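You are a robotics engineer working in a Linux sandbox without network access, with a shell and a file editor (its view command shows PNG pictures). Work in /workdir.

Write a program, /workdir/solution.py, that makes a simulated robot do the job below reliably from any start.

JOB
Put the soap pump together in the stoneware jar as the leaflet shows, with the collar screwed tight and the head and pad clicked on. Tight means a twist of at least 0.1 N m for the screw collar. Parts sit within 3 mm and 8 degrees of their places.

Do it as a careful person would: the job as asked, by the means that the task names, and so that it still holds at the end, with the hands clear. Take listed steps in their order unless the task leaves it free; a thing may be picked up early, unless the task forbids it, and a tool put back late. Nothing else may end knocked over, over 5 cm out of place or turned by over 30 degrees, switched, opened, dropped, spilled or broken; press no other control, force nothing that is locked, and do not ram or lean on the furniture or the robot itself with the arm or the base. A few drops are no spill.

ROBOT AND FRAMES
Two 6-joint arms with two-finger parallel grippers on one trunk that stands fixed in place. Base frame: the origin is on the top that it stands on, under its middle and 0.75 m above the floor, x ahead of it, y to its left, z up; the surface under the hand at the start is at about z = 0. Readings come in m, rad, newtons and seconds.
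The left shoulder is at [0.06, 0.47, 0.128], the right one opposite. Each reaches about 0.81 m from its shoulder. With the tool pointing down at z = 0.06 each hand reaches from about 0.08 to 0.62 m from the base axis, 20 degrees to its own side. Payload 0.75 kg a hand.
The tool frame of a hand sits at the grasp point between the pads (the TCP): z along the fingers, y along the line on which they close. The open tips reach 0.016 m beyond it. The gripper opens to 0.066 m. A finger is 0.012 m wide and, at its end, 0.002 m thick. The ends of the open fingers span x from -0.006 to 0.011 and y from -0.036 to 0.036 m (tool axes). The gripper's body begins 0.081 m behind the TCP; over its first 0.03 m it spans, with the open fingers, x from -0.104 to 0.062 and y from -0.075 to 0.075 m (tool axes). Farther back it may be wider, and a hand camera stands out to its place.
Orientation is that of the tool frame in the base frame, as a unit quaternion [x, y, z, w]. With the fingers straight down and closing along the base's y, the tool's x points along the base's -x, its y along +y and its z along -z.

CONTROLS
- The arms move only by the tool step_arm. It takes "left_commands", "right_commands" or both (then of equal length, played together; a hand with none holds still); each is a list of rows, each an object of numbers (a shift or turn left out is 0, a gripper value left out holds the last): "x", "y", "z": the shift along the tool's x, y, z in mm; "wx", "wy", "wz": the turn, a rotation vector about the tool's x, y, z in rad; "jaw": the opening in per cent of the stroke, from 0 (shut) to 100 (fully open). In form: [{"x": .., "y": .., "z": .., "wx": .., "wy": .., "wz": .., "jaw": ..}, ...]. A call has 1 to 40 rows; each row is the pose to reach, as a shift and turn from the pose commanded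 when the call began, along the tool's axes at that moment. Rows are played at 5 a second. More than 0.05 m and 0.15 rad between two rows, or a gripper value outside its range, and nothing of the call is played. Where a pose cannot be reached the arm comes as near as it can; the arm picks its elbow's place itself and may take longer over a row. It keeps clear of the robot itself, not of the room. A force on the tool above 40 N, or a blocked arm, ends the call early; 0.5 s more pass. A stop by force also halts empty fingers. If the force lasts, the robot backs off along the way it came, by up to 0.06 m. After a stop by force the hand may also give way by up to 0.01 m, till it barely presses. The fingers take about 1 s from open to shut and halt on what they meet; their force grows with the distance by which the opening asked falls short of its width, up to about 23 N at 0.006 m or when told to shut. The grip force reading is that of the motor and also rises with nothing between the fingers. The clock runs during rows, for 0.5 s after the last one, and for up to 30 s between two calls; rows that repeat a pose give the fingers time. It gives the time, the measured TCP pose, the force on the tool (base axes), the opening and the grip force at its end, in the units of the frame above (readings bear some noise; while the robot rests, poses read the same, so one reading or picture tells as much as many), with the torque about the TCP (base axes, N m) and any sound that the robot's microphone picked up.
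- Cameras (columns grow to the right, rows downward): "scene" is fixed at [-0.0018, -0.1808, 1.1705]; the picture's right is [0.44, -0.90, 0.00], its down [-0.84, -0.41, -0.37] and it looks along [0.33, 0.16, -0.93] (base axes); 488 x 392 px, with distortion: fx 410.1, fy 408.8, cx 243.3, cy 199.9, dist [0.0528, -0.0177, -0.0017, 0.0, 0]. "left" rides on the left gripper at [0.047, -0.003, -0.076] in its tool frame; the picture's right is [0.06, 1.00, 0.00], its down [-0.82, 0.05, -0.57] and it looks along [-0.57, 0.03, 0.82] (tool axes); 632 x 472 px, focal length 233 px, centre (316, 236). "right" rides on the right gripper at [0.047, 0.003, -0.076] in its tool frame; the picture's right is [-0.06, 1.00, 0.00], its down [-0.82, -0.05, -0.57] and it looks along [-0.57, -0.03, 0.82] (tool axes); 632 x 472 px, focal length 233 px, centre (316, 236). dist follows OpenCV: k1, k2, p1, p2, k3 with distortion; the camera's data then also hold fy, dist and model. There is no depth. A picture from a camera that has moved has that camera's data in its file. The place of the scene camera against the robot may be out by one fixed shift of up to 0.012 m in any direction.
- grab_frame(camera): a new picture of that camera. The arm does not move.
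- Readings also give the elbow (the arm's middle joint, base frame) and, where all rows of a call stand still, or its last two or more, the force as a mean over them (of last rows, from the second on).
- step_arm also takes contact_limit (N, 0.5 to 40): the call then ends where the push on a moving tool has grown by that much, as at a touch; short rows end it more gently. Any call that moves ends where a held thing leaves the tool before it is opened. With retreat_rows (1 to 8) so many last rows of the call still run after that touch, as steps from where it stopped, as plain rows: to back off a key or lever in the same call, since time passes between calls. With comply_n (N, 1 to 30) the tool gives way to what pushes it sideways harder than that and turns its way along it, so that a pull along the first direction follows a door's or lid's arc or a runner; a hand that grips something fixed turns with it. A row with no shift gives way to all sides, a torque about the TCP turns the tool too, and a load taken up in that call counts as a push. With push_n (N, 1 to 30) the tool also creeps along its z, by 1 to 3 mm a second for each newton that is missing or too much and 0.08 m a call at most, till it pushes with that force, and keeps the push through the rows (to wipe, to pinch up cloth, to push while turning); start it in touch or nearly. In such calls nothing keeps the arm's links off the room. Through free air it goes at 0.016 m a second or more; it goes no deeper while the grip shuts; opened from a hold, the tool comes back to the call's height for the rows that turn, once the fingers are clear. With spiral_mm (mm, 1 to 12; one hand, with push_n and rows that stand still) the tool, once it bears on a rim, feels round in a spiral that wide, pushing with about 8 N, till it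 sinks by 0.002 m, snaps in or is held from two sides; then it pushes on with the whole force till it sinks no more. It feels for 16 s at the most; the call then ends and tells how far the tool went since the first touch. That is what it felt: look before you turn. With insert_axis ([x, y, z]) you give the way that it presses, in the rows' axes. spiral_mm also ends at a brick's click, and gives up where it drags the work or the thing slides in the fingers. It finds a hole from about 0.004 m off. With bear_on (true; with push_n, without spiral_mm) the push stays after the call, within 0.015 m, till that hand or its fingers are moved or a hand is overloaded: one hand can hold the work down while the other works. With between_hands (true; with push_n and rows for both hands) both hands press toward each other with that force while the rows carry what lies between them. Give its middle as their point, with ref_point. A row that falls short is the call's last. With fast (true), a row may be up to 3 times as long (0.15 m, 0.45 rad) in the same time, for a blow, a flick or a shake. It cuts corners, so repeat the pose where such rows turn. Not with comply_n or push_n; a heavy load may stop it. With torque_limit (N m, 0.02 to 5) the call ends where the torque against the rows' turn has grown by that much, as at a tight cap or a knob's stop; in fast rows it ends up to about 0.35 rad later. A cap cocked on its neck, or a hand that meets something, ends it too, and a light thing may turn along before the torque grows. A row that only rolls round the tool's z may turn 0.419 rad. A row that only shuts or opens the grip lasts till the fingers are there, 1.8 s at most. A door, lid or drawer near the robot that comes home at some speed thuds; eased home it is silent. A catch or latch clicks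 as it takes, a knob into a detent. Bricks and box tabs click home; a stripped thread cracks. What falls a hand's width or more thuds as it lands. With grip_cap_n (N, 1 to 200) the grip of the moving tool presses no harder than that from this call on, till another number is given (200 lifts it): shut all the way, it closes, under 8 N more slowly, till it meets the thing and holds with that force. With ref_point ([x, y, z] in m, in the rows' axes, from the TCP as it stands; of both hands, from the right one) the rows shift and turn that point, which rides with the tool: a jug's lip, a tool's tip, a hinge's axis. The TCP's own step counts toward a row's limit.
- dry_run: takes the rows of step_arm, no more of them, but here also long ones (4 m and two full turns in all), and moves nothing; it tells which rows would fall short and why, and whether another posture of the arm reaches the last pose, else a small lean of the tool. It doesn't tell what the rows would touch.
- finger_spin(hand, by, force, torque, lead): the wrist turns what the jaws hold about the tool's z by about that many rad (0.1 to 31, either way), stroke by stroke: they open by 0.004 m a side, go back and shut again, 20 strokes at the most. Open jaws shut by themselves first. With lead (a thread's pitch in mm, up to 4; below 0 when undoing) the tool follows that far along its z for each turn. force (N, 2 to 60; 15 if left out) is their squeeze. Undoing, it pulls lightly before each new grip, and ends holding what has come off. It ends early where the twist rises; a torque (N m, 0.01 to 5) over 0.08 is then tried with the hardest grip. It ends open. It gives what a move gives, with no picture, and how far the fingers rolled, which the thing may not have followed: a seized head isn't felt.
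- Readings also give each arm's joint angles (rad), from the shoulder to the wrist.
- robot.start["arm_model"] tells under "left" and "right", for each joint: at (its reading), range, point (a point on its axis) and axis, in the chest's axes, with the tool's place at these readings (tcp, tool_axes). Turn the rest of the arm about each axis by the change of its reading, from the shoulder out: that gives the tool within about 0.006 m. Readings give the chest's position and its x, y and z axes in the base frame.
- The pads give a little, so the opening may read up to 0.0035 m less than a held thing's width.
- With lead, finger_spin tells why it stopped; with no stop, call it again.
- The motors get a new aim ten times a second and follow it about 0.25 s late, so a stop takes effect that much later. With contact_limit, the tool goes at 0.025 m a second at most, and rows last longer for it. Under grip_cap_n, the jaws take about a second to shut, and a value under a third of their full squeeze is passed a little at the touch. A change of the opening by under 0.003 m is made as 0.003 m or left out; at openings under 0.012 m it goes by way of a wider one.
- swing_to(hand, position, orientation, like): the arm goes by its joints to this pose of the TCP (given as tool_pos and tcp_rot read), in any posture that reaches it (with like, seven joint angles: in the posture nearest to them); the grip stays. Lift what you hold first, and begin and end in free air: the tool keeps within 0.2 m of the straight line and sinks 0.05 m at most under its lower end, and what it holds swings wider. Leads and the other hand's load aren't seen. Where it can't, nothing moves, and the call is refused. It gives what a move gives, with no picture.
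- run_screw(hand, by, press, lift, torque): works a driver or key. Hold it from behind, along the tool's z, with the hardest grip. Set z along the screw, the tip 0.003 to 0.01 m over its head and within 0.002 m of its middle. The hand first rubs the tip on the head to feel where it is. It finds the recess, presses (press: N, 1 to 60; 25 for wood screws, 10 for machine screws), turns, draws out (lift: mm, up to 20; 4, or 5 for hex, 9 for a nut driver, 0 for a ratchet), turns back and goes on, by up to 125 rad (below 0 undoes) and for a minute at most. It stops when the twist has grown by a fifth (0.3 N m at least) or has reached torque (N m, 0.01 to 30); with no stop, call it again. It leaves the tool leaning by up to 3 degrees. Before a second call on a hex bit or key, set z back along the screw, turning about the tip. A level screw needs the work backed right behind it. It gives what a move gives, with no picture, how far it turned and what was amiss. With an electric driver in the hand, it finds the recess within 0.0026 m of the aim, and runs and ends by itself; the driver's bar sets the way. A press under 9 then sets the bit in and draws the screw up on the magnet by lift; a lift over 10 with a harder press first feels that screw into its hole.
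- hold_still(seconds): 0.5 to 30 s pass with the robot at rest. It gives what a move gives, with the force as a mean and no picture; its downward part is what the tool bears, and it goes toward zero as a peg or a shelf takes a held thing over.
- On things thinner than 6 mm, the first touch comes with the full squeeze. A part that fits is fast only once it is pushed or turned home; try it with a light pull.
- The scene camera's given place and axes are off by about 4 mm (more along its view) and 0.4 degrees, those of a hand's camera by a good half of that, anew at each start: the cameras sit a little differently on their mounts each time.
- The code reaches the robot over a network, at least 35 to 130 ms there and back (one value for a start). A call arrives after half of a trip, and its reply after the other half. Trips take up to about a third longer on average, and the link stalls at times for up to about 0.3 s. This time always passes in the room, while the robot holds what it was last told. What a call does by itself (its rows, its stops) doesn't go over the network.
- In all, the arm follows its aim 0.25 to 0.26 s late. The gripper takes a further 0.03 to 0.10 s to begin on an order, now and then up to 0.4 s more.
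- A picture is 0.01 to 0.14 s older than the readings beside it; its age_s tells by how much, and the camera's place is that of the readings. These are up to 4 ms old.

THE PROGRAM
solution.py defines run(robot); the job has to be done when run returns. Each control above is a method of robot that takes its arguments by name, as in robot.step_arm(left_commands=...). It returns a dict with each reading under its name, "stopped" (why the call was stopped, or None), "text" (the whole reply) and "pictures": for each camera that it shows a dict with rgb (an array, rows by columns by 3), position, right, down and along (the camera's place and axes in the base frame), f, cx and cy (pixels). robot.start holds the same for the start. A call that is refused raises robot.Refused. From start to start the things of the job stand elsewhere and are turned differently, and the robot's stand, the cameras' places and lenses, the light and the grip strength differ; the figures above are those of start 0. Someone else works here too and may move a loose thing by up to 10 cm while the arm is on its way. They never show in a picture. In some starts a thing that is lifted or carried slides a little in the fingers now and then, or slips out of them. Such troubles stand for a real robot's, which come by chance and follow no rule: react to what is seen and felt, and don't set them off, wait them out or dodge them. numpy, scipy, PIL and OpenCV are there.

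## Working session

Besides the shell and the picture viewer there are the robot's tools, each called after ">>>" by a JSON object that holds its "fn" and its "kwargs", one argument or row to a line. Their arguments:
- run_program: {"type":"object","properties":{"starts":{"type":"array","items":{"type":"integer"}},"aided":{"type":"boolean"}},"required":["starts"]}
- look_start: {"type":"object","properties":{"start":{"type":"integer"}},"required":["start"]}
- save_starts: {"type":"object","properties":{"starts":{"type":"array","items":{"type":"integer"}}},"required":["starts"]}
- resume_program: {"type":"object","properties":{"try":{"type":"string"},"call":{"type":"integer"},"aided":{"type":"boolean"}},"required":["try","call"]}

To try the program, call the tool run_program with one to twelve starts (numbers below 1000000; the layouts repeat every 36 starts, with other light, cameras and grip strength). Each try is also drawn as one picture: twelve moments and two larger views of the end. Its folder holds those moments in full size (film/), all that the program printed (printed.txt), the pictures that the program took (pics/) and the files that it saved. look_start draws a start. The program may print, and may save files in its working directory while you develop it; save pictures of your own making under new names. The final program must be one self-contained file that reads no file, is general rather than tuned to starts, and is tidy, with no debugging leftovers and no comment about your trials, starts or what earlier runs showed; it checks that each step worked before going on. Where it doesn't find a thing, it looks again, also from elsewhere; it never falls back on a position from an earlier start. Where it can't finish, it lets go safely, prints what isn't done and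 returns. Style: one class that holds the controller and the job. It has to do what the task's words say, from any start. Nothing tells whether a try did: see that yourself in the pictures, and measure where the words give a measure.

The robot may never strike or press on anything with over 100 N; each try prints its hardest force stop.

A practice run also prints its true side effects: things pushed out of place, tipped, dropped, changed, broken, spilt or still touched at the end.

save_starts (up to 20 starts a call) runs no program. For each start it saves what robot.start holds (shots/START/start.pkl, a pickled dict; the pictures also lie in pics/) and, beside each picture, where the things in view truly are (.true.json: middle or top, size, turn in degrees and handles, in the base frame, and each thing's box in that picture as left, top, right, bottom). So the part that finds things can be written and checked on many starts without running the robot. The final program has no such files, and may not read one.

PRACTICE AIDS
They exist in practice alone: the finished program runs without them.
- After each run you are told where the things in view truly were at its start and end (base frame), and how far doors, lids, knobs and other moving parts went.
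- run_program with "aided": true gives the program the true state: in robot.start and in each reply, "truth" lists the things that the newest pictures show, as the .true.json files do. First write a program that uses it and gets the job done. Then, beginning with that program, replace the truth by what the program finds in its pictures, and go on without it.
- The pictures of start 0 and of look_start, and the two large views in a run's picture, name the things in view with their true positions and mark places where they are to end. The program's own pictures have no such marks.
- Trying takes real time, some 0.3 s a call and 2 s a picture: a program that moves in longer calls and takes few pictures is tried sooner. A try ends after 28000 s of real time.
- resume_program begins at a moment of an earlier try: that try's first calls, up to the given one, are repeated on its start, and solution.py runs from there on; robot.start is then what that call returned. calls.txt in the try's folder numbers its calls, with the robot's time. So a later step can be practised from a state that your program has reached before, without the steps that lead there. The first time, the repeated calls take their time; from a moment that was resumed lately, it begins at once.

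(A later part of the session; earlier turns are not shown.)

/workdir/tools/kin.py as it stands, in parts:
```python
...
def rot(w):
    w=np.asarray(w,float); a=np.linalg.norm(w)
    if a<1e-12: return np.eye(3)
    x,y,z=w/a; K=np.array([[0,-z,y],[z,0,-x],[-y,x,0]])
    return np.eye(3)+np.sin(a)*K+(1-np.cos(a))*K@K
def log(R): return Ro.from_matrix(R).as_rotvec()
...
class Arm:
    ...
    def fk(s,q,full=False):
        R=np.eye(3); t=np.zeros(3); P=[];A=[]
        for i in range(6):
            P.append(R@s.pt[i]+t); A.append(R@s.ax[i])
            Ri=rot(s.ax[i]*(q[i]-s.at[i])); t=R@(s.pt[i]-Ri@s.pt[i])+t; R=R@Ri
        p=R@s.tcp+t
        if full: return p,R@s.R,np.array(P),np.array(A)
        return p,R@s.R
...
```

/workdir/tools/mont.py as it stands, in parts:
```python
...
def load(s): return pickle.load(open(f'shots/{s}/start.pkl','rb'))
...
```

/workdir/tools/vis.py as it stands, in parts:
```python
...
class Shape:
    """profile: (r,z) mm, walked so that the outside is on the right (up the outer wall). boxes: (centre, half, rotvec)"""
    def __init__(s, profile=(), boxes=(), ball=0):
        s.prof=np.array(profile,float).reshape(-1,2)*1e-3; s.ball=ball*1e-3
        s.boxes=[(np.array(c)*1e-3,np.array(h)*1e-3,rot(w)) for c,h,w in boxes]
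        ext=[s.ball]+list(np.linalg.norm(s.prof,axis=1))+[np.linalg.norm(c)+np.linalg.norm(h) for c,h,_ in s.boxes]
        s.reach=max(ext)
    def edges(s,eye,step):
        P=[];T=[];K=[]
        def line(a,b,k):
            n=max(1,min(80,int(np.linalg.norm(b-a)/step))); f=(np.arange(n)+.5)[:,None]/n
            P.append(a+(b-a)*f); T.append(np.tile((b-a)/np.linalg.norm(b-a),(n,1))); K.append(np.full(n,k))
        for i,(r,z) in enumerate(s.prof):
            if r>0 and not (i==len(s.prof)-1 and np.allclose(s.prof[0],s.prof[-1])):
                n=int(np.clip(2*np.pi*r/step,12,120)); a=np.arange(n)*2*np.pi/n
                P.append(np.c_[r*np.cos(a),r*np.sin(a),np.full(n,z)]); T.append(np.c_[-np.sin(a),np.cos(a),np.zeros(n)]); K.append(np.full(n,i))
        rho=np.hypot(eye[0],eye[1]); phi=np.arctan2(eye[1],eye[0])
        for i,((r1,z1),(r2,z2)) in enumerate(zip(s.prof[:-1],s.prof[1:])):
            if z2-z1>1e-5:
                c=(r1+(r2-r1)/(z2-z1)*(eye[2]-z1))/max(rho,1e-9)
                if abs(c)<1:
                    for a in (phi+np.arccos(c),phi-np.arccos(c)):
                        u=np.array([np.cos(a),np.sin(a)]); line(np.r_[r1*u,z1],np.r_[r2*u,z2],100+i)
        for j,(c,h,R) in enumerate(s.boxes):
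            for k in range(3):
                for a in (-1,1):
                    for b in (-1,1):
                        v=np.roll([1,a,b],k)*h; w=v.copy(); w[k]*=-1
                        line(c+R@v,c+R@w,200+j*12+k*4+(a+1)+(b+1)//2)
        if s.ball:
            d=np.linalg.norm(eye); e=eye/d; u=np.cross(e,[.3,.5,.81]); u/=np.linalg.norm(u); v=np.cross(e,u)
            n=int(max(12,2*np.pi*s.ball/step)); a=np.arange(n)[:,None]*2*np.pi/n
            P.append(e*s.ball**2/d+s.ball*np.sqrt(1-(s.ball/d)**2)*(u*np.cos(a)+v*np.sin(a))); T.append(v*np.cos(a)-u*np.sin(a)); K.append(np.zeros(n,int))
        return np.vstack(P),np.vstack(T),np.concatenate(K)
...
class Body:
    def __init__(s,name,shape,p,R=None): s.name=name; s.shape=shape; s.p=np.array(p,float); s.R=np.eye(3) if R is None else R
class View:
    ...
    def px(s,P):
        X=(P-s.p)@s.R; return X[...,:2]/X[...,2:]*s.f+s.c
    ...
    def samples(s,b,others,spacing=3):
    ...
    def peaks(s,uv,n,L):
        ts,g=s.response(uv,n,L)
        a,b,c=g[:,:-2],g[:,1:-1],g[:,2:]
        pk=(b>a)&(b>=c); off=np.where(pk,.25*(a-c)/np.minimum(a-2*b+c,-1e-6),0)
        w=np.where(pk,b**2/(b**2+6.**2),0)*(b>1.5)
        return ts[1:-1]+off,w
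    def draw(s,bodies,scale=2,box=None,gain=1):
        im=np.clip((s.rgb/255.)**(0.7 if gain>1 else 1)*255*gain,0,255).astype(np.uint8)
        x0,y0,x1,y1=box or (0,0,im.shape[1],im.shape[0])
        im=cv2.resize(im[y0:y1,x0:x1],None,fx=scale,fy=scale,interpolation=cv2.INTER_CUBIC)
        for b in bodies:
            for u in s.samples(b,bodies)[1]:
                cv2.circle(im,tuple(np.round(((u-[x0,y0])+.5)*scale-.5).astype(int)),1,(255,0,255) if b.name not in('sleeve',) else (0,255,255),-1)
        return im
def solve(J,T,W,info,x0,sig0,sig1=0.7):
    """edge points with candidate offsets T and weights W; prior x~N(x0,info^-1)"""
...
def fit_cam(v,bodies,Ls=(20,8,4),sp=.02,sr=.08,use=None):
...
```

View /workdir/view/a.png

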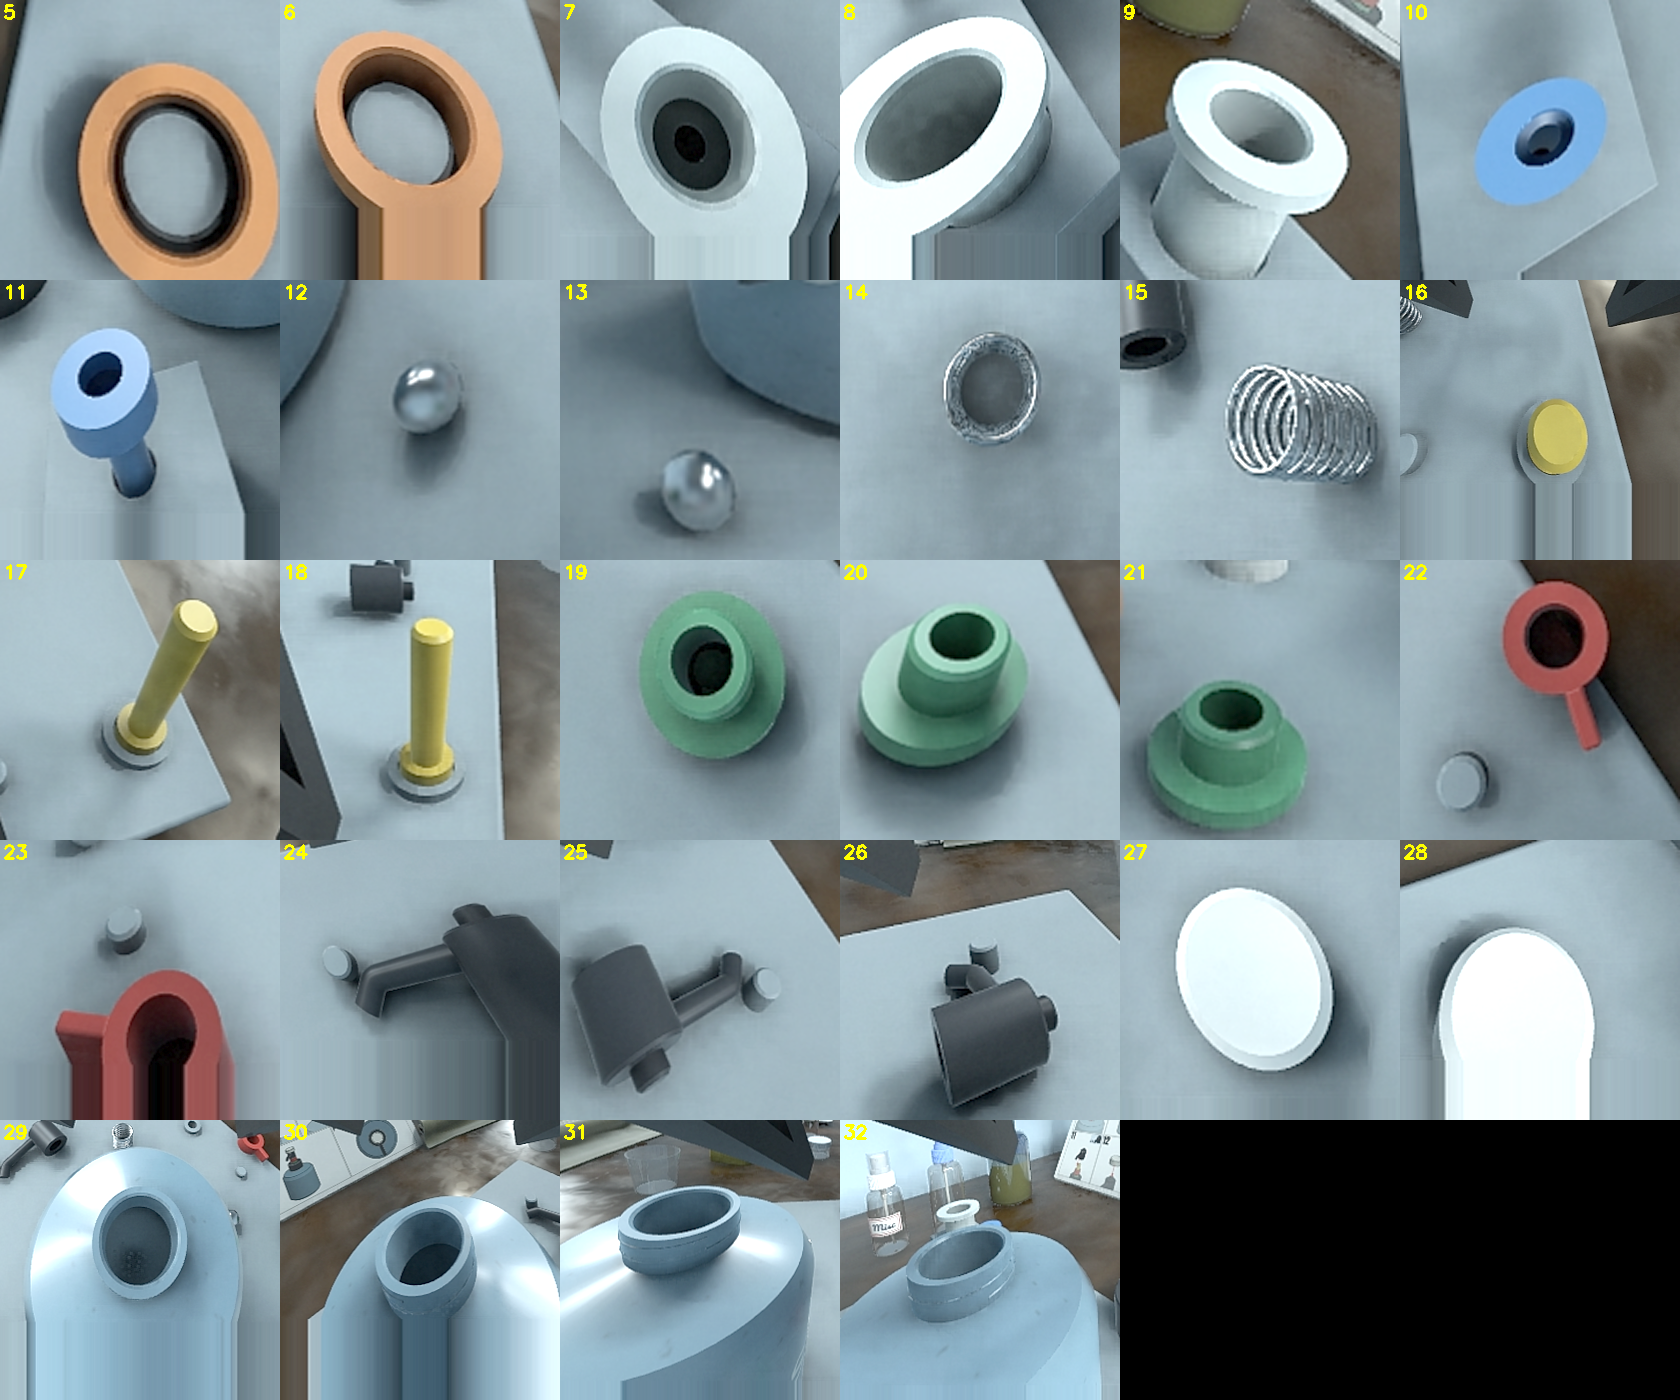

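```bash
cd /workdir; python3 - <<'E'
import pickle,cv2,numpy as np
st,L,P=pickle.load(open('runs/008_start2/log.pkl','rb'))
g=lambda im:np.clip((im/255.)**.5*280,0,255).astype(np.uint8)
ims=[cv2.resize(g(P[i]['rgb'][140:]),None,fx=1.3,fy=1.3,interpolation=cv2.INTER_CUBIC) for i in (4,1,2,3)]
print([(P[i]['tag'],P[i]['read']['left_finger_gap']) for i in range(5)])
z=[cv2.resize(g(P[i]['rgb'][170:300,211:416]),None,fx=4,fy=4,interpolation=cv2.INTER_CUBIC) for i in (4,2)]
m=np.vstack([np.hstack(ims[:2]),np.hstack(ims[2:])])[:,:1640]
cv2.imwrite('view/a.png',np.vstack([m,np.hstack(z)])[...,::-1])
E
```

```text
[('jaw75', 0.05), ('jaw50', 0.0331), ('jaw25', 0.016), ('jaw0', 0.0), ('jaw100', 0.0659)]
```

View /workdir/view/a.png

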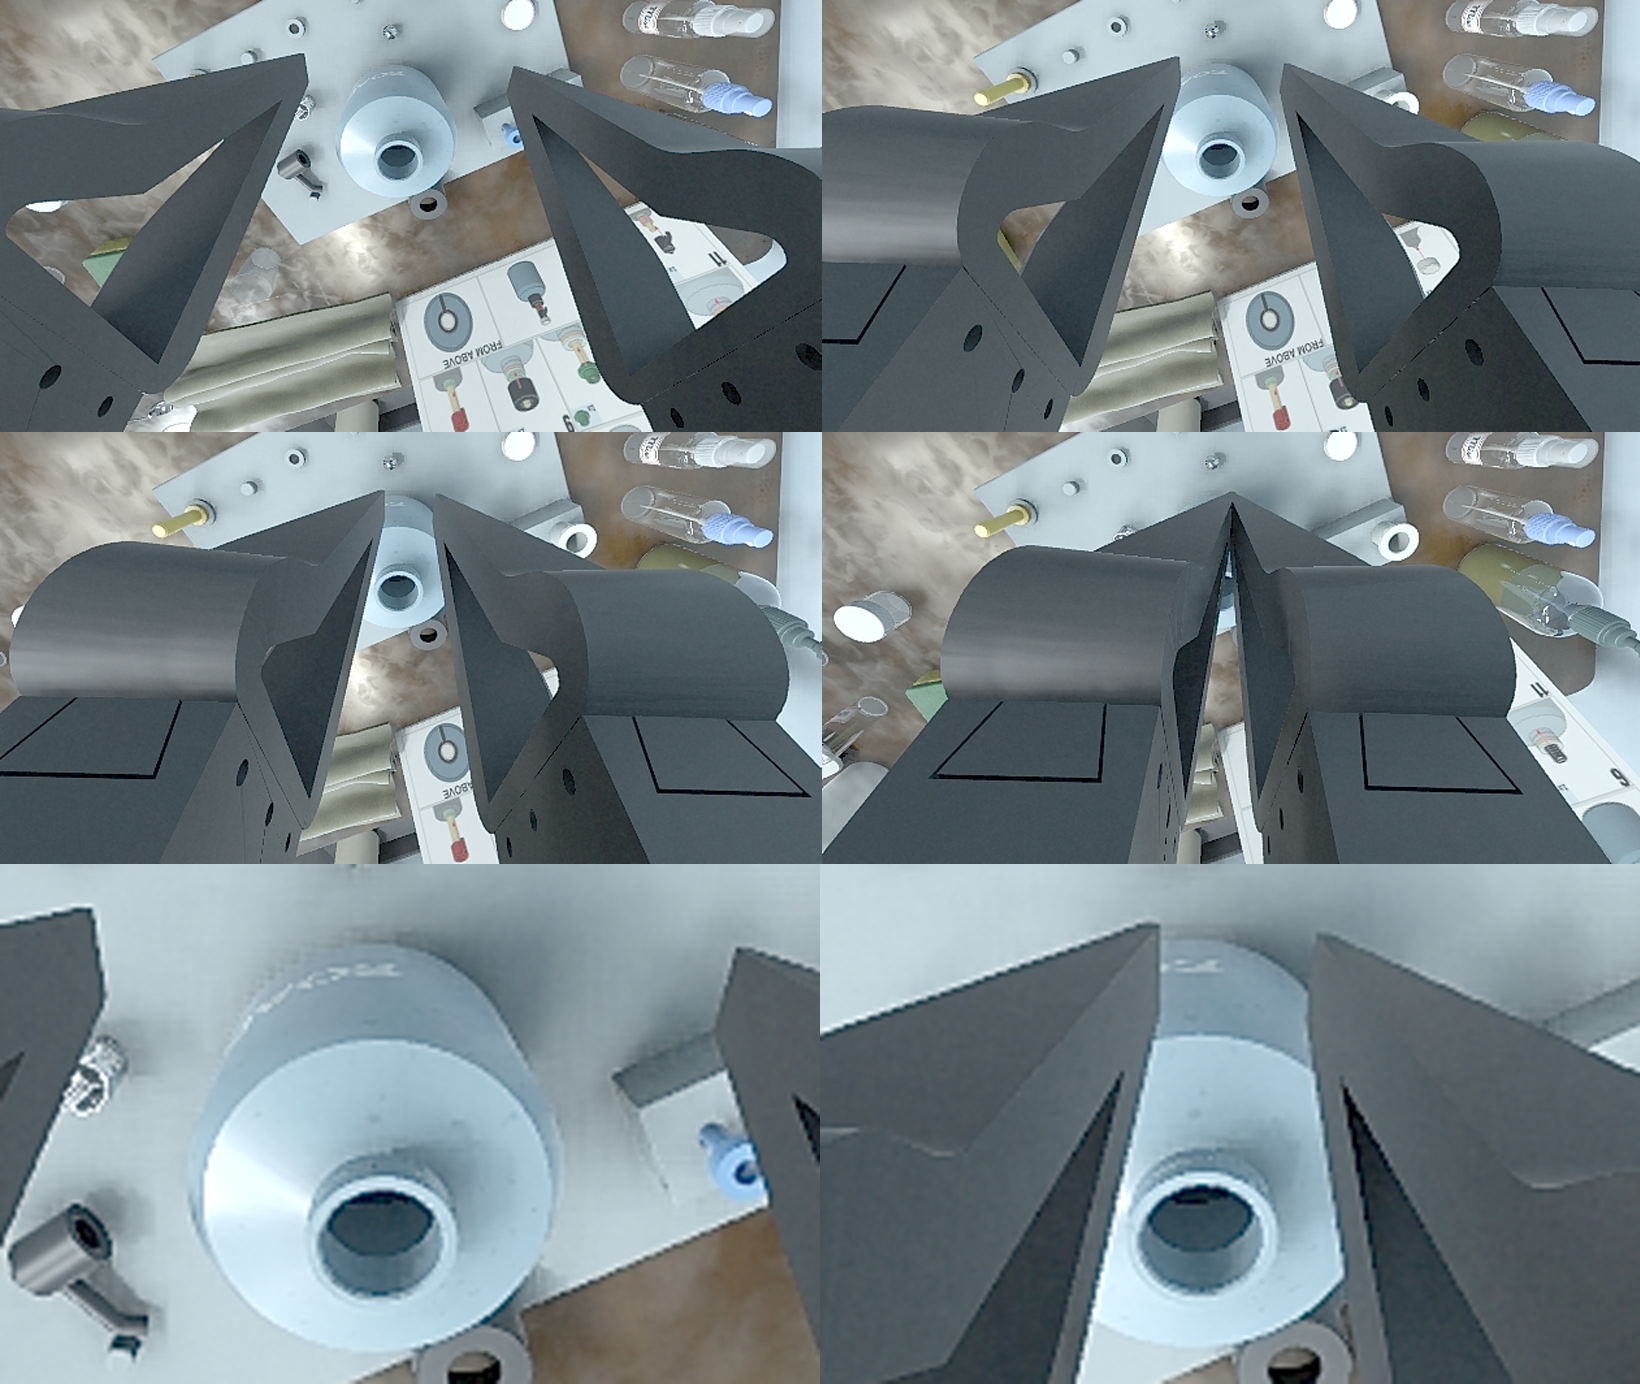

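```bash
cd /workdir; cat > tools/an5.py <<'E'
import sys,pickle; sys.path.insert(0,'tools')
from vis import *
from kin import Ro
np.set_printoptions(precision=2,suppress=True,linewidth=200)
st,L,P=pickle.load(open('runs/008_start2/log.pkl','rb'))
def toolview(p,read):
    v=View(p); Rt=Ro.from_quat(read['left_tcp_rot']).as_matrix()
    v.p=Rt.T@(v.p-read['left_tool_pos']); v.R=Rt.T@v.R; return v
V=[toolview(p,p['read']) for p in P]
pm=np.mean([v.p for v in V],0); Rm=Ro.from_matrix([v.R for v in V]).mean().as_matrix()
print('mount',pm*1e3,(Rm.T*1e3).round(1),log(Rm).round(5).tolist(),np.std([v.p for v in V],0)*1e3)
V=V[:5]; gaps=[p['read']['left_finger_gap'] for p in P[:5]]
for v in V: v.p=pm.copy(); v.R=Rm.copy()
# vertices mm: A near tip, B far tip, D near outer, E far inner, F near inner
X=np.array([[12,0,15],[3,0,15],[18,20,-30],[-12,3,-30],[18,3,-30]],float)*1e-3
E=[(0,1),(0,2),(1,3)]
def pts(X,g):
    out=[]
    for s in (1,-1):
        for a,b in E:
            n=8 if (a,b)==(0,1) else 40; f=np.linspace(.15,.85,n) if n==8 else np.linspace(0.05,1,n)**.8
            for t in f:
                w=np.zeros(len(X)); w[a]=1-t; w[b]=t; m=np.array([1,s,1])
                out.append(((w@X+[0,g/2,0])*m,(X[b]-X[a])*m,w,m))
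    return [np.array(a) for a in zip(*out)]
def meas(v,X,g,L):
    Pw,T,w,m=pts(X,g); uv=v.px(Pw); t=v.px(Pw+T*1e-4)-uv; n=np.c_[-t[:,1],t[:,0]]/np.linalg.norm(t,axis=1)[:,None]
    Y=(Pw-v.p)@v.R; G=np.c_[n,-(n*Y[:,:2]).sum(1)/Y[:,2]]*(v.f/Y[:,2:])@v.R.T
    Tt,W=v.peaks(uv,n,L); return Pw,uv,G,w,m,Tt,W
for Ls in (14,14,8,8,4,3,3):
    J=[];T=[];W=[]
    for v,g in zip(V,gaps):
        Pw,uv,G,w,m,Tt,Ww=meas(v,X,g,Ls)
        J.append(np.c_[(w[:,:,None]*(G*m)[:,None,:]).reshape(len(G),-1),-G[:,1],-np.cross(Pw-v.p,G)[:,[0,2]]]);T.append(Tt);W.append(Ww)
    sd=np.full((5,3),.01); sd[2:,2]=1e-6
    x,H,w,r=solve(np.vstack(J),np.vstack(T),np.vstack(W),np.diag(1/np.r_[sd.ravel(),.003,.005,.005]**2),np.zeros(18),Ls/2)
    X+=x[:15].reshape(-1,3)
    for v in V: v.p[1]+=x[15]; v.R=rot([x[16],0,x[17]])@v.R
print(X*1e3,V[0].p*1e3,np.degrees(log(V[0].R@Rm.T)),w.mean(),np.sqrt((w*r*r).sum()/w.sum()))
ims=[]
for i in (4,2):
    im=cv2.resize(V[i].rgb[140:400],None,fx=2,fy=2)
    for u in meas(V[i],X,gaps[i],3)[1]: cv2.circle(im,tuple(((u-[0,140])*2+1).astype(int)),1,(255,0,255),-1)
    ims.append(im)
cv2.imwrite('view/a.png',np.vstack(ims)[...,::-1])
R=[]
for s in range(40):
    d=pickle.load(open(f'shots/{s}/start.pkl','rb')); v=View(d['pictures']['left']); v.p=pm.copy(); v.R=Rm.copy()
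    for Ls in (40,25,12,6,3):
        Pw,uv,G,w,m,Tt,W=meas(v,X,d['left_finger_gap'],Ls); J=-np.c_[G,np.cross(Pw-v.p,G)]
        x,H,w,r=solve(J,Tt,W,np.diag(1/np.array([.005]*3+[.005]*3)**2),np.r_[pm-v.p,log(Rm@v.R.T)],Ls/2)
        v.p=v.p+x[:3]; v.R=rot(x[3:])@v.R
    R.append(np.r_[(v.p-pm)*1e3,np.degrees(log(v.R@Rm.T)),w.mean(),np.sqrt((w*r*r).sum()/w.sum())])
R=np.array(R); print(R[:14]); ok=R[:,6]>.7; print(ok.sum(),R[ok].mean(0),R[ok].std(0))
E
python3 tools/an5.py
```

```text
mount [ 47.28  -2.62 -75.8 ] [[  59.8  998.2   -0.2]
 [-816.5   48.8 -575.3]
 [-574.2   34.6  818. ]] [-0.4905, -0.46166, 1.45962] [0.41 0.53 0.23]
[[  9.62  -0.03  13.96]
 [ -0.71  -0.15  13.81]
 [ 18.56  19.06 -30.  ]
 [-17.18   4.54 -30.  ]
 [ 18.     3.   -30.  ]] [ 47.28  -2.34 -75.8 ] [-0.    0.   -0.19] 0.8935912182577044 0.3458638037563206
[[  1.8   -1.19   0.26  -0.24  -0.04  -0.04   0.91   0.21]
 [ -1.45   0.71   5.42  -0.22   0.11   0.14   0.88   0.24]
 [ -0.     0.28   0.28  -0.01  -0.02  -0.19   0.92   0.14]
 [ -0.25   0.75  -2.18  -0.15  -0.23   0.01   0.9    0.27]
 [ -0.8    2.28  -1.89  -0.11  -0.17  -0.23   0.91   0.25]
 [  6.4    2.1   -9.02  -0.1    0.2    0.88   0.81   0.48]
 [  2.39   5.19  -9.41  -0.34   0.01   0.72   0.83   0.43]
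 [  3.74  -2.55  -3.19  -0.08  -0.02   0.06   0.9    0.19]
 [ -1.7   -0.59   1.31  -0.34  -0.13   0.01   0.89   0.32]
 [  2.73  -0.62  -2.65  -0.08   0.    -0.23   0.89   0.26]
 [  0.44   2.13  -1.7   -0.    -0.18  -0.25   0.9    0.32]
 [  5.2    0.03 -11.97  -0.16   0.21   0.87   0.82   0.48]
 [  4.54   4.86 -12.52  -0.11  -0.03   0.91   0.87   0.4 ]
 [ -2.37   1.6    3.2   -0.02  -0.02  -0.05   0.92   0.25]]
40 [ 1.76  0.57 -3.59 -0.15 -0.01  0.08  0.88  0.29] [2.5  1.73 4.93 0.12 0.11 0.4  0.04 0.09]
```

View /workdir/view/a.png

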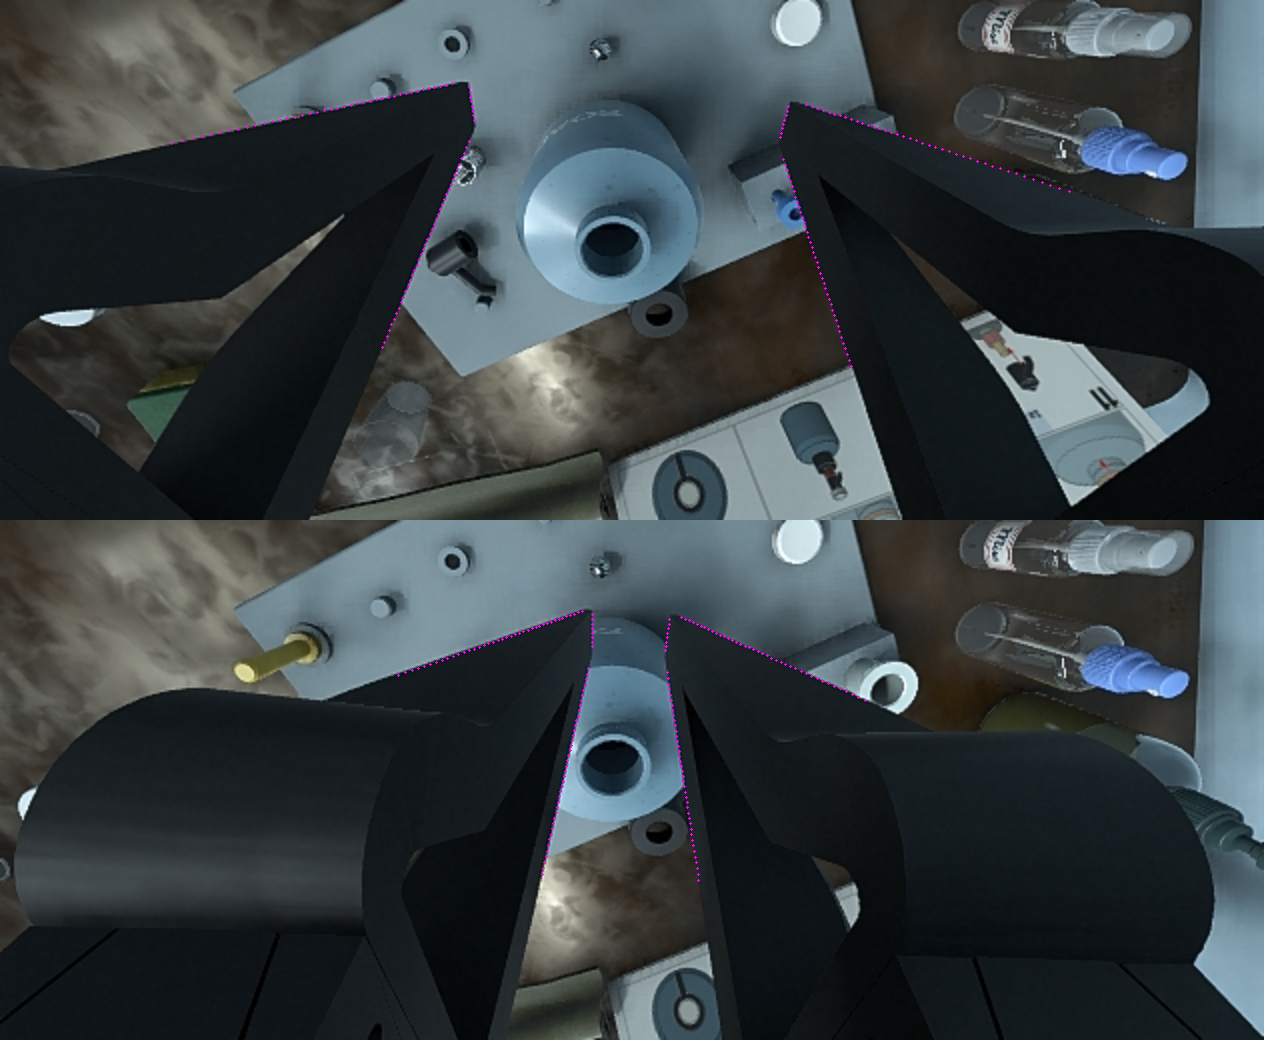

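```bash
cd /workdir; python3 - <<'E'
s=open('tools/vis.py').read()
s=s.replace("def __init__(s, profile=(), boxes=(), ball=0):","def __init__(s, profile=(), boxes=(), ball=0, hulls=(), lines=()):\n        from scipy.spatial import ConvexHull\n        s.hulls=[np.unique(ConvexHull(np.array(h)*1e-3).equations.round(9),axis=0) for h in hulls]; s.lines=np.array(lines,float)*1e-3")
s=s.replace("        s.reach=max(ext)","        s.reach=max(ext+[np.linalg.norm(h,axis=1).max()*1e-3 for h in hulls])")
s=s.replace("        if s.ball:\n            d=np","        for a,b in s.lines: line(a,b,300)\n        if s.ball:\n            d=np")
s=s.replace("            if s.ball:\n                B=","""            for E in s.hulls:
                den=D@E[:,:3].T; u=-(E[:,:3]@eye+E[:,3])/den
                lo=np.where(den<0,u,-np.inf).max(1); hi=np.where(den>0,u,np.inf).min(1); b=np.where((lo<hi)&(lo>0)&(lo<b),lo,b)
            if s.ball:
                B=""")
s+='''
MOUNT_P=np.array([.0472,-.0027,-.0759]); MOUNT_R=rot([-0.4905,-0.46166,1.45962])
def finger_shape(gap,grow=0):
    A,B,D,E=np.array([[10.3,0,15],[0,-.1,14.9],[19.26,19.06,-29],[-16.5,4.54,-29]]); hulls=[]; lines=[]; g=np.array([0,gap*500,0])
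    for m in np.array([[1,1,1],[1,-1,1]]):
        V=[(x,y,15+grow) for x in (-grow,10.3+grow) for y in (-grow,.3+grow)]+[(x,y,-75) for x in (-33.8-grow,28.7+grow) for y in (9.2-grow,39+grow)]
        hulls+=[(np.array(V)+g)*m,(np.array([(x,y,z) for x in(-30,33) for y in (9,70) for z in (-75,-50)])+g)*m]
        lines+=[((a+g)*m,(b+g)*m) for a,b in ((A,B),(A,D),(B,E))]
    return Shape(hulls=hulls,lines=lines)
def mount(v,gap):
    p,R=v.p,v.R; f=Body('f',finger_shape(gap),[0,0,0]); best=None
    for dz in (-.006,0,.006):
      for dy in (-.003,0,.003):
        v.p=MOUNT_P+MOUNT_R[:,2]*dz+[0,dy,0]; v.R=MOUNT_R
        for Ls in (25,12,6,3):
            P,uv,n,G,K=v.samples(f,[]); T,W=v.peaks(uv,n,Ls)
            x,H,w,r=solve(-np.c_[G,np.cross(P-v.p,G)],T,W,np.diag(1/np.array([.005]*3+[.004]*3)**2),np.r_[MOUNT_P-v.p,log(MOUNT_R@v.R.T)],Ls/2)
            v.p=v.p+x[:3]; v.R=rot(x[3:])@v.R
        sc=(w*np.exp(-r*r/.5)).mean()
        if best is None or sc>best[0]: best=(sc,v.p,v.R)
    v.p,v.R=p,R
    return best
def finger_body(v,mp,mR,gap,grow=1.0):
    R=v.R@mR.T; return Body('fingers',finger_shape(gap,grow),v.p-R@mp,R)
'''
open('tools/vis.py','w').write(s)
E
cat > tools/ba.py <<'E'
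import sys,pickle,copy; sys.path.insert(0,'tools')
from vis import *
from kin import Ro
np.set_printoptions(precision=2,suppress=True,linewidth=200)
PROF={
 'jar':[(49,0),(52,3),(52,80),(46,93),(18.5,103),(18.5,118),(15.5,118),(14.5,117),(14.5,100)],
 'seal':[(14.5,0),(14.5,8),(18.5,8),(18.5,12),(13,12),(12,11),(12,0)],
 'pad':[(15,0),(15,9.5),(13.5,11),(0,11)],
 'barrel':[(11.8,0),(11.8,60),(18,60),(18,64),(11.2,64),(10.3,63),(10.3,10),(4,10)],
 'tube':[(3.5,0),(3.5,56),(9.5,56),(9.5,66),(4,66),(4,60)],
 'piston':[(10,0),(10,9),(6,9),(6,61),(5,62),(0,62)],
 'guide':[(9.5,0),(9.5,3),(16,3),(16,7),(10,7),(10,18),(9,19),(6.5,19),(6.5,0)],
 'sleeve':[(11,0),(11,14),(6.5,14),(6.5,0)],
 'collar':[(22.5,0),(22.5,27),(10.5,27),(10.5,24)],
}
def world(b,T):
    B=[Body('board',Shape(boxes=[((0,0,3.5),(135,195,3.5),(0,0,0))]),b)]
    for n,off in dict(jar=(.02,0),seal=(-.095,.155),pad=(-.02,.155),barrel=(.075,.16),tube=(.075,.1),piston=(-.095,-.165)).items():
        B.append(Body(n,Shape(PROF[n]),b+[*off,.007]))
    for n,t in dict(guide='guide ring',sleeve='lock sleeve',collar='screw collar').items():
        B.append(Body(n,Shape(PROF[n]),[*T[t]['centre'][:2],.007]))
    B.append(Body('rack',Shape(boxes=[((0,0,18),(20,50,18),(0,0,0))]),b+[.075,.13,.007]))
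    return B
if __name__=='__main__':
    sets=[]
    for run in ('007_start1','007_start5','008_start2'):
        st,L,P=pickle.load(open(f'runs/{run}/log.pkl','rb'))
        T={t['name']:t for p in P for t in p['truth']}; b=np.r_[T['parts board']['centre'][:2],0]
        B=world(b,T); sc,mp,mR=mount(View(P[4]),.066); print(run,sc,(mp-MOUNT_P)*1e3,np.degrees(log(mR@MOUNT_R.T)))
        V=[]
        for p in P:
            v0=View(p); gap=p['read']['left_finger_gap']; best=None
            Rt=Ro.from_quat(p['read']['left_tcp_rot']).as_matrix()
            for k in range(4):
                v=copy.copy(v0)
                if k and V: v.R=rot(np.median([log(a.R@a.R0.T) for a in V],0))@v.R; v.p=v.p+np.median([a.p-a.p0 for a in V],0)
                if k>1: v.R=rot(np.random.randn(3)*.015)@v.R
                for Ls in ((30,) if k==0 else (20,),(20,10),(6,4)):
                    q=fit_cam(v,B+[finger_body(v,mp,mR,gap)],Ls,use=B[:-1],sp=.01,sr=.04)
                if best is None or q[0]>best.q[0]: best=v
            v=best; v.p0,v.R0=v0.p,v0.R; v.gap=gap; v.pic={k:a for k,a in p.items() if k!='rgb'}; V.append(v)
        print(np.array([v.q[0] for v in V]))
        sets.append((run,B,V,mp,mR))
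    pickle.dump(sets,open('view/sets.pkl','wb'))
E
time python3 tools/ba.py; python3 - <<'E'
import sys; sys.path.insert(0,'/workdir/tools')
from ba import *
sets=pickle.load(open('/workdir/view/sets.pkl','rb'))
run,B,V,mp,mR=sets[2]
ims=[V[i].draw(B,1.25,(0,0,632,330)) for i in (4,9,18,30,31,25)]
cv2.imwrite('/workdir/view/a.png',np.vstack([np.hstack(ims[i:i+2]) for i in (0,2,4)])[...,::-1])
E
```

```text
007_start1 0.8045140179530054 [-0.49  0.86  5.94] [-0.25  0.1   0.17]
[0.76 0.8  0.86 0.71 0.76 0.81 0.76 0.79 0.74 0.72 0.75 0.91 0.77 0.72 0.9  0.77 0.71 0.7  0.78 0.73 0.78 0.78 0.72 0.74 0.7  0.74 0.74 0.8  0.78 0.72 0.74 0.74 0.76 0.76 0.78 0.71 0.72]
007_start5 0.7799176599625263 [ 3.9  -0.92  1.15] [ 0.05  0.27 -0.09]
[0.75 0.77 0.79 0.76 0.79 0.75 0.73 0.73 0.75 0.71 0.75 0.84 0.83 0.74 0.73 0.82 0.77 0.77 0.68 0.82 0.71 0.77 0.82 0.68 0.77 0.77 0.73 0.69 0.68 0.73 0.75 0.76 0.71 0.74 0.71 0.78 0.75]
008_start2 0.8765459774149705 [0.81 0.48 1.1 ] [ 0.04  0.03 -0.13]
[0.81 0.81 0.82 0.84 0.81 0.81 0.73 0.76 0.83 0.86 0.82 0.71 0.76 0.79 0.82 0.87 0.84 0.86 0.85 0.79 0.81 0.8  0.66 0.66 0.91 0.75 0.85 0.74 0.81 0.69 0.67 0.72 0.71]
real	0m49.579s
user	0m43.749s
sys	0m1.722s
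```

View /workdir/view/a.png

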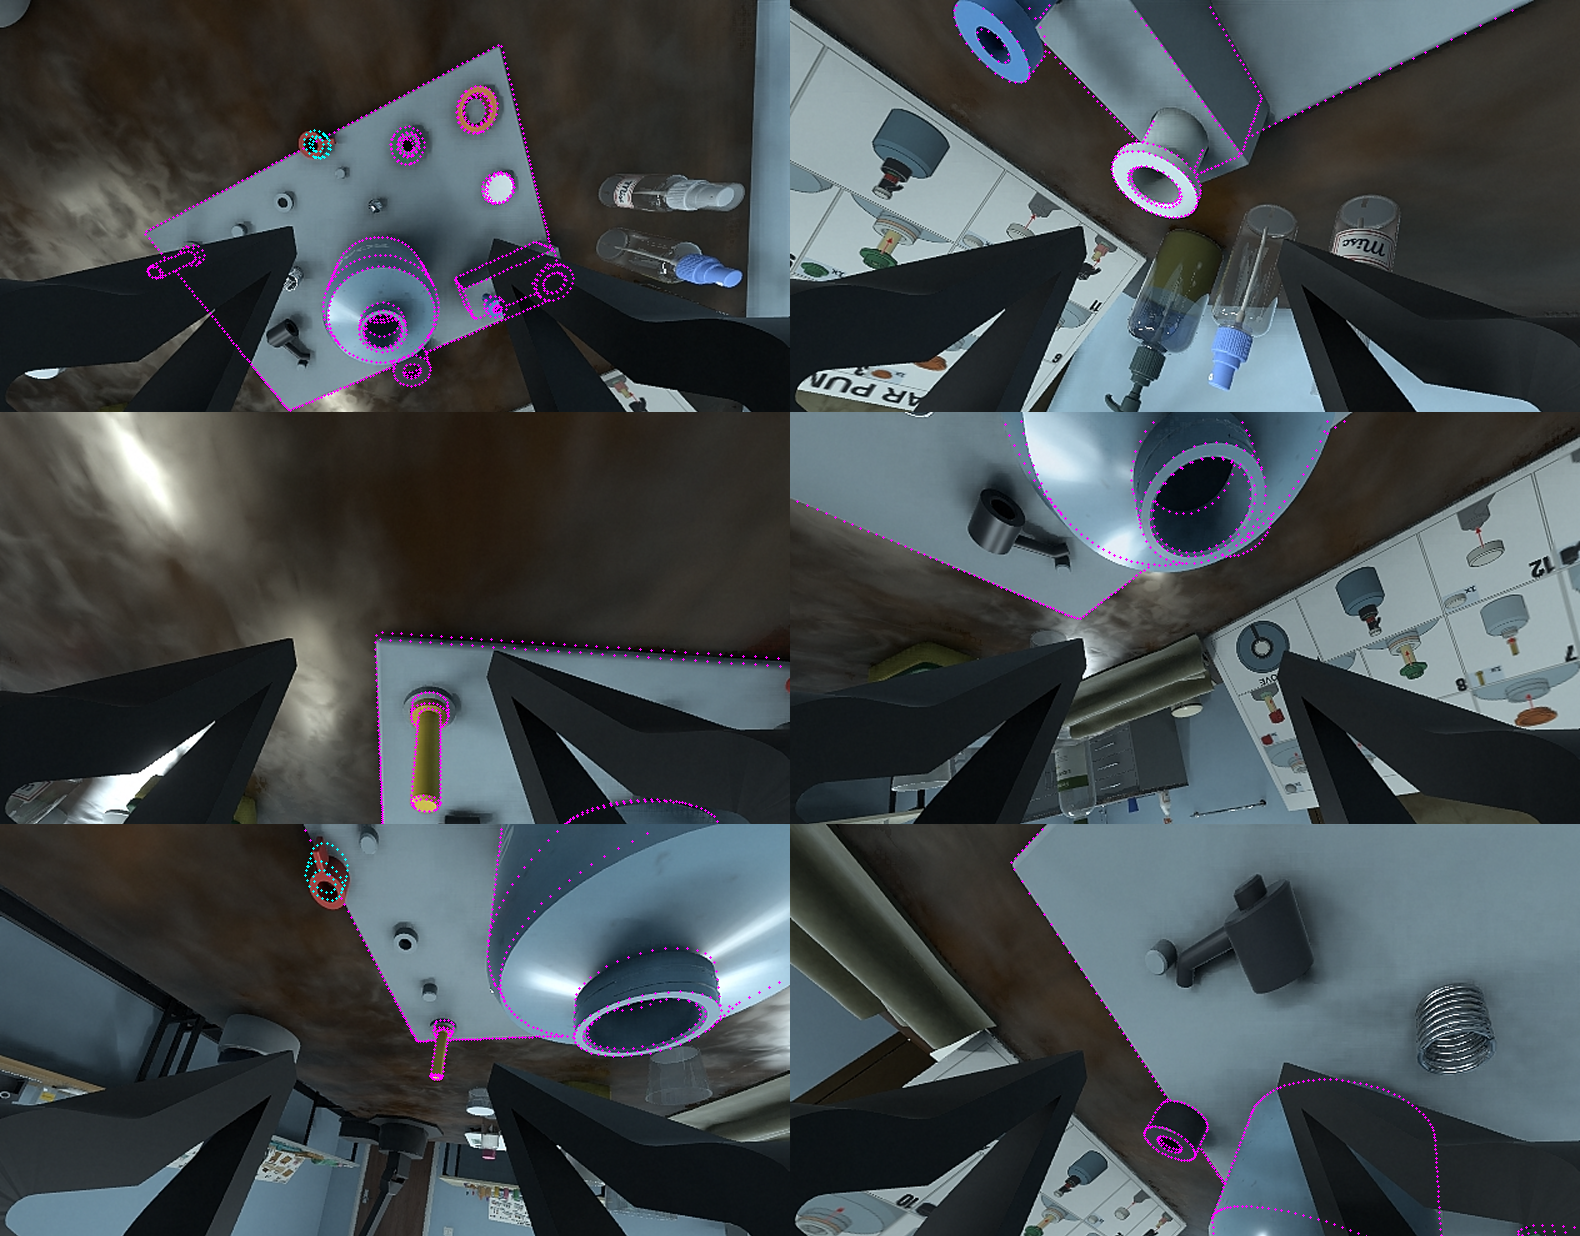

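```bash
cd /workdir; cat >> tools/kin.py <<'E'
def gravity(arm,q):
    p,R,P,A=arm.fk(q,True)
    M=[(2,.79,(P[1]+P[2])/2+(P[2]-P[1])*.15),(3,.73,P[2]*.47+P[4]*.53),(6,.95,P[4]+R[:,2]*.095-R[:,0]*.008)]
    tau=np.zeros(6)
    for n,m,c in M:
        tau[:n]+=(A[:n]*np.cross(c-P[:n],[0,0,-9.81*m])).sum(1)
    return tau
E
cat > tools/an6.py <<'E'
import sys; sys.path.insert(0,'/workdir/tools')
from ba import *
from kin import *
from scipy.optimize import least_squares
sets=pickle.load(open('/workdir/view/sets.pkl','rb'))
for run,B,V,mp,mR in sets[:2]:
    st,L,P=pickle.load(open(f'runs/{run}/log.pkl','rb')); arm=Arm(st)
    D=[]
    for i,v in enumerate(V):
        q=v.pic['q']; qp=V[i-1].pic['q'] if i else q
        D.append((q,gravity(arm,q),np.sign(q-qp),v))
    def pred(x,d):
        q,g,sg,v=d
        p,R=arm.fk(q+x[:6]+x[6:12]*g+x[12:18]*np.tanh(g/.05)+x[18:24]*sg)
        p=rot(x[24:27])@(p-arm.pt[1])+arm.pt[1]+x[27:30]; R=rot(x[24:27])@R
        return p+R@(mp+x[30:33]),R@rot(x[33:36])@mR
    def res(x,sd,raw=False):
        out=[]
        for d in D:
            p,R=pred(x,d); v=d[3]; e=np.r_[v.p-p,log(v.R@R.T)]
            if raw: out.append(e); continue
            C=np.linalg.inv(v.H)*4+np.diag([.0004]*3+[.002]*3)**2
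            out.append(np.linalg.solve(np.linalg.cholesky(C),e))
        return np.array(out) if raw else np.r_[np.concatenate(out),x/sd]
    print(run,'raw mean',res(np.zeros(36),0,True).mean(0)*1e3,'sd',res(np.zeros(36),0,True).std(0)*1e3)
    for name,on in (('off',[1,0,0,0,0,0]),('off+sag',[1,1,0,0,0,0]),('+play',[1,1,1,1,0,0]),('+mount',[1,1,1,1,0,1]),('all',[1]*6)):
        sd=np.repeat(np.where(on,[.05,.05,.02,.02,.01,.005],1e-7),6)
        r=least_squares(res,np.zeros(36),args=(sd,),loss='soft_l1',x_scale=sd)
        e=res(r.x,sd,True); print(name,'cost %.0f'%r.cost,'mad',np.median(np.abs(e),0)*1.48e3)
        if name in('+mount','all'): print(r.x.reshape(6,6)*1e3)
    print('meas sd',np.median([np.sqrt(np.diag(np.linalg.inv(v.H))) for v in V],0)*1e3, 'g range',np.min([d[1] for d in D],0),np.max([d[1] for d in D],0))
E
python3 tools/an6.py
```

```text
007_start1 raw mean [ -1.21   0.07  -1.62 -24.88  -1.41  -9.21] sd [1.07 0.91 1.41 6.07 6.03 3.27]Traceback (most recent call last):
  File "/workdir/tools/an6.py", line 28, in <module>
    r=least_squares(res,np.zeros(36),args=(sd,),loss='soft_l1',x_scale=sd)
    return func(*args, **kwargs)
    vector_fun = VectorFunction(
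        fun_wrapped,
    ...<6 lines>...
        workers=workers
    )
    self._update_fun()
    ~~~~~~~~~~~~~~~~^^
    self.f = self.fun_wrapped(xp_copy(self.x))
             ~~~~~~~~~~~~~~~~^^^^^^^^^^^^^^^^^
    return np.atleast_1d(self.fun(x))
                         ~~~~~~~~^^^
    return self.f(x, *self.args, **self.kwargs)
           ~~~~~~^^^^^^^^^^^^^^^^^^^^^^^^^^^^^^
  File "/workdir/tools/an6.py", line 23, in res
    out.append(np.linalg.solve(np.linalg.cholesky(C),e))
                               ~~~~~~~~~~~~~~~~~~^^^
    r = gufunc(a, signature=signature)
    raise LinAlgError("Matrix is not positive definite")
numpy.linalg.LinAlgError: Matrix is not positive definite
```

```bash
cd /workdir; sed -i 's/np.linalg.inv(v.H)/np.linalg.inv(v.H+np.eye(6)*1e3)/g' tools/an6.py; python3 tools/an6.py 2>&1 | tail -40
```

```text
007_start1 raw mean [ -1.21   0.07  -1.62 -24.88  -1.41  -9.21] sd [1.07 0.91 1.41 6.07 6.03 3.27]
off cost 141 mad [0.92 1.05 0.55 4.88 4.58 2.62]
off+sag cost 125 mad [0.74 1.15 0.46 3.17 3.98 1.73]
+play cost 122 mad [0.72 1.22 0.48 3.41 3.77 1.94]
+mount cost 99 mad [0.83 1.06 0.52 3.22 3.83 1.65]
[[ -2.3  -15.45  19.96  16.74 -22.05 -11.17]
 [ -0.     1.13  -1.57   5.66   4.4   -3.54]
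 [  0.    -2.38   3.    -0.98  -0.92  -5.41]
 [  0.62  -0.2    0.15   0.43   0.73   0.75]
 [ -0.     0.     0.    -0.     0.    -0.  ]
 [ -0.52   0.01   0.07   0.71  -3.5    0.11]]
all cost 68 mad [0.68 0.54 0.52 2.07 3.29 1.54]
[[ -2.83   4.03   1.77  15.01 -15.8  -11.79]
 [ -0.     0.15  -0.3   -0.79  -7.49  -1.88]
 [ -0.     0.64   0.28  -1.3   -0.57  -1.96]
 [  0.09   0.32   0.46   0.27  -0.08   0.29]
 [ -6.87  -3.34   0.11  -2.53   1.44  -2.96]
 [ -0.63  -0.18  -1.79   0.18  -2.66   0.12]]
meas sd [0.25 0.24 0.15 0.95 0.96 0.61] g range [ 0.    3.95  3.68 -0.31 -0.25 -0.03] [0.   9.21 4.29 0.35 0.36 0.03]
007_start5 raw mean [ 5.35  7.27  1.79 -5.18 54.89 13.64] sd [ 1.96  1.9   2.13 13.94  5.17 10.24]
off cost 351 mad [2.46 3.1  1.79 5.6  7.51 2.81]
off+sag cost 306 mad [1.94 3.45 1.18 9.35 6.15 2.94]
+play cost 297 mad [2.01 3.19 1.05 8.58 6.2  2.68]
+mount cost 291 mad [1.53 3.33 1.12 8.23 5.86 2.58]
[[-31.89  18.8  -27.25  38.    41.04 -16.76]
 [ -0.    -2.17   5.04 -18.77 -13.64  -0.85]
 [  0.     2.84  -3.9   -0.29   1.53  -0.03]
 [ -0.53   0.31  -0.69  -1.55   0.75  -0.48]
 [ -0.     0.     0.     0.     0.     0.  ]
 [ -0.76   0.9   -0.58   2.06  -0.07   0.11]]
all cost 79 mad [0.64 0.74 0.72 1.84 2.71 1.61]
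[[ -8.9    1.29   2.97  35.75  39.63   4.87]
 [  0.    -0.09   0.74   0.66  -2.79  -0.92]
 [  0.     0.21   0.47   0.27   0.2   -2.2 ]
 [  0.06   0.45   0.27   0.25   0.37  -0.2 ]
 [-10.2   -1.     0.35   9.69   3.14  -0.36]
 [ -0.75  -0.39  -0.25   0.87  -1.18  -0.03]]
meas sd [0.31 0.28 0.18 0.95 1.1  0.63] g range [ 0.    2.6   3.57 -0.32 -0.19 -0.03] [0.   8.51 4.28 0.36 0.35 0.03]
```

```bash
cd /workdir; cat > tools/an7.py <<'E'
import sys; sys.path.insert(0,'/workdir/tools')
from ba import *
sets=pickle.load(open('/workdir/view/sets.pkl','rb'))
out=[]
for run,B,V,mp,mR in sets[:2]:
    b=B[0].p; xs=np.arange(.16,-.16,-.0004); ys=np.arange(.22,-.22,-.0004)
    P=np.stack(np.broadcast_arrays(xs[:,None],ys[None],.013),-1)+b; S=[]
    for v in V[::2]:
        uv=v.px(P).astype(np.float32); im=cv2.remap(v.rgb,uv[...,0],uv[...,1],cv2.INTER_LINEAR).astype(np.float16)
        ok=(uv[...,0]>0)&(uv[...,0]<631)&(uv[...,1]>0)&((uv[...,1]<180)|(abs(uv[...,0]-316)<70)&(uv[...,1]<400))&((P-v.p)@v.R[:,2]>0)
        im[~ok]=np.nan; S.append(im)
    S=np.array(S); m=np.concatenate([np.nanmedian(S[:,i:i+100].astype(np.float32),0) for i in range(0,len(xs),100)])
    m=np.clip(np.nan_to_num(m)*1.4,0,255).astype(np.uint8)
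    for x in range(-150,151,50): cv2.putText(m,str(x),(2,int((160-x)/.4)+4),0,.45,(255,255,0),1); m[int((160-x)/.4),::6]=(255,255,0)
    for y in range(-200,201,50): cv2.putText(m,str(y),(int((220-y)/.4)-10,12),0,.45,(255,255,0),1); m[::6,int((220-y)/.4)]=(255,255,0)
    out.append(m)
cv2.imwrite('/workdir/view/a.png',np.vstack(out)[...,::-1])
E
python3 tools/an7.py 2>/dev/null
```

```text
(no output)
```

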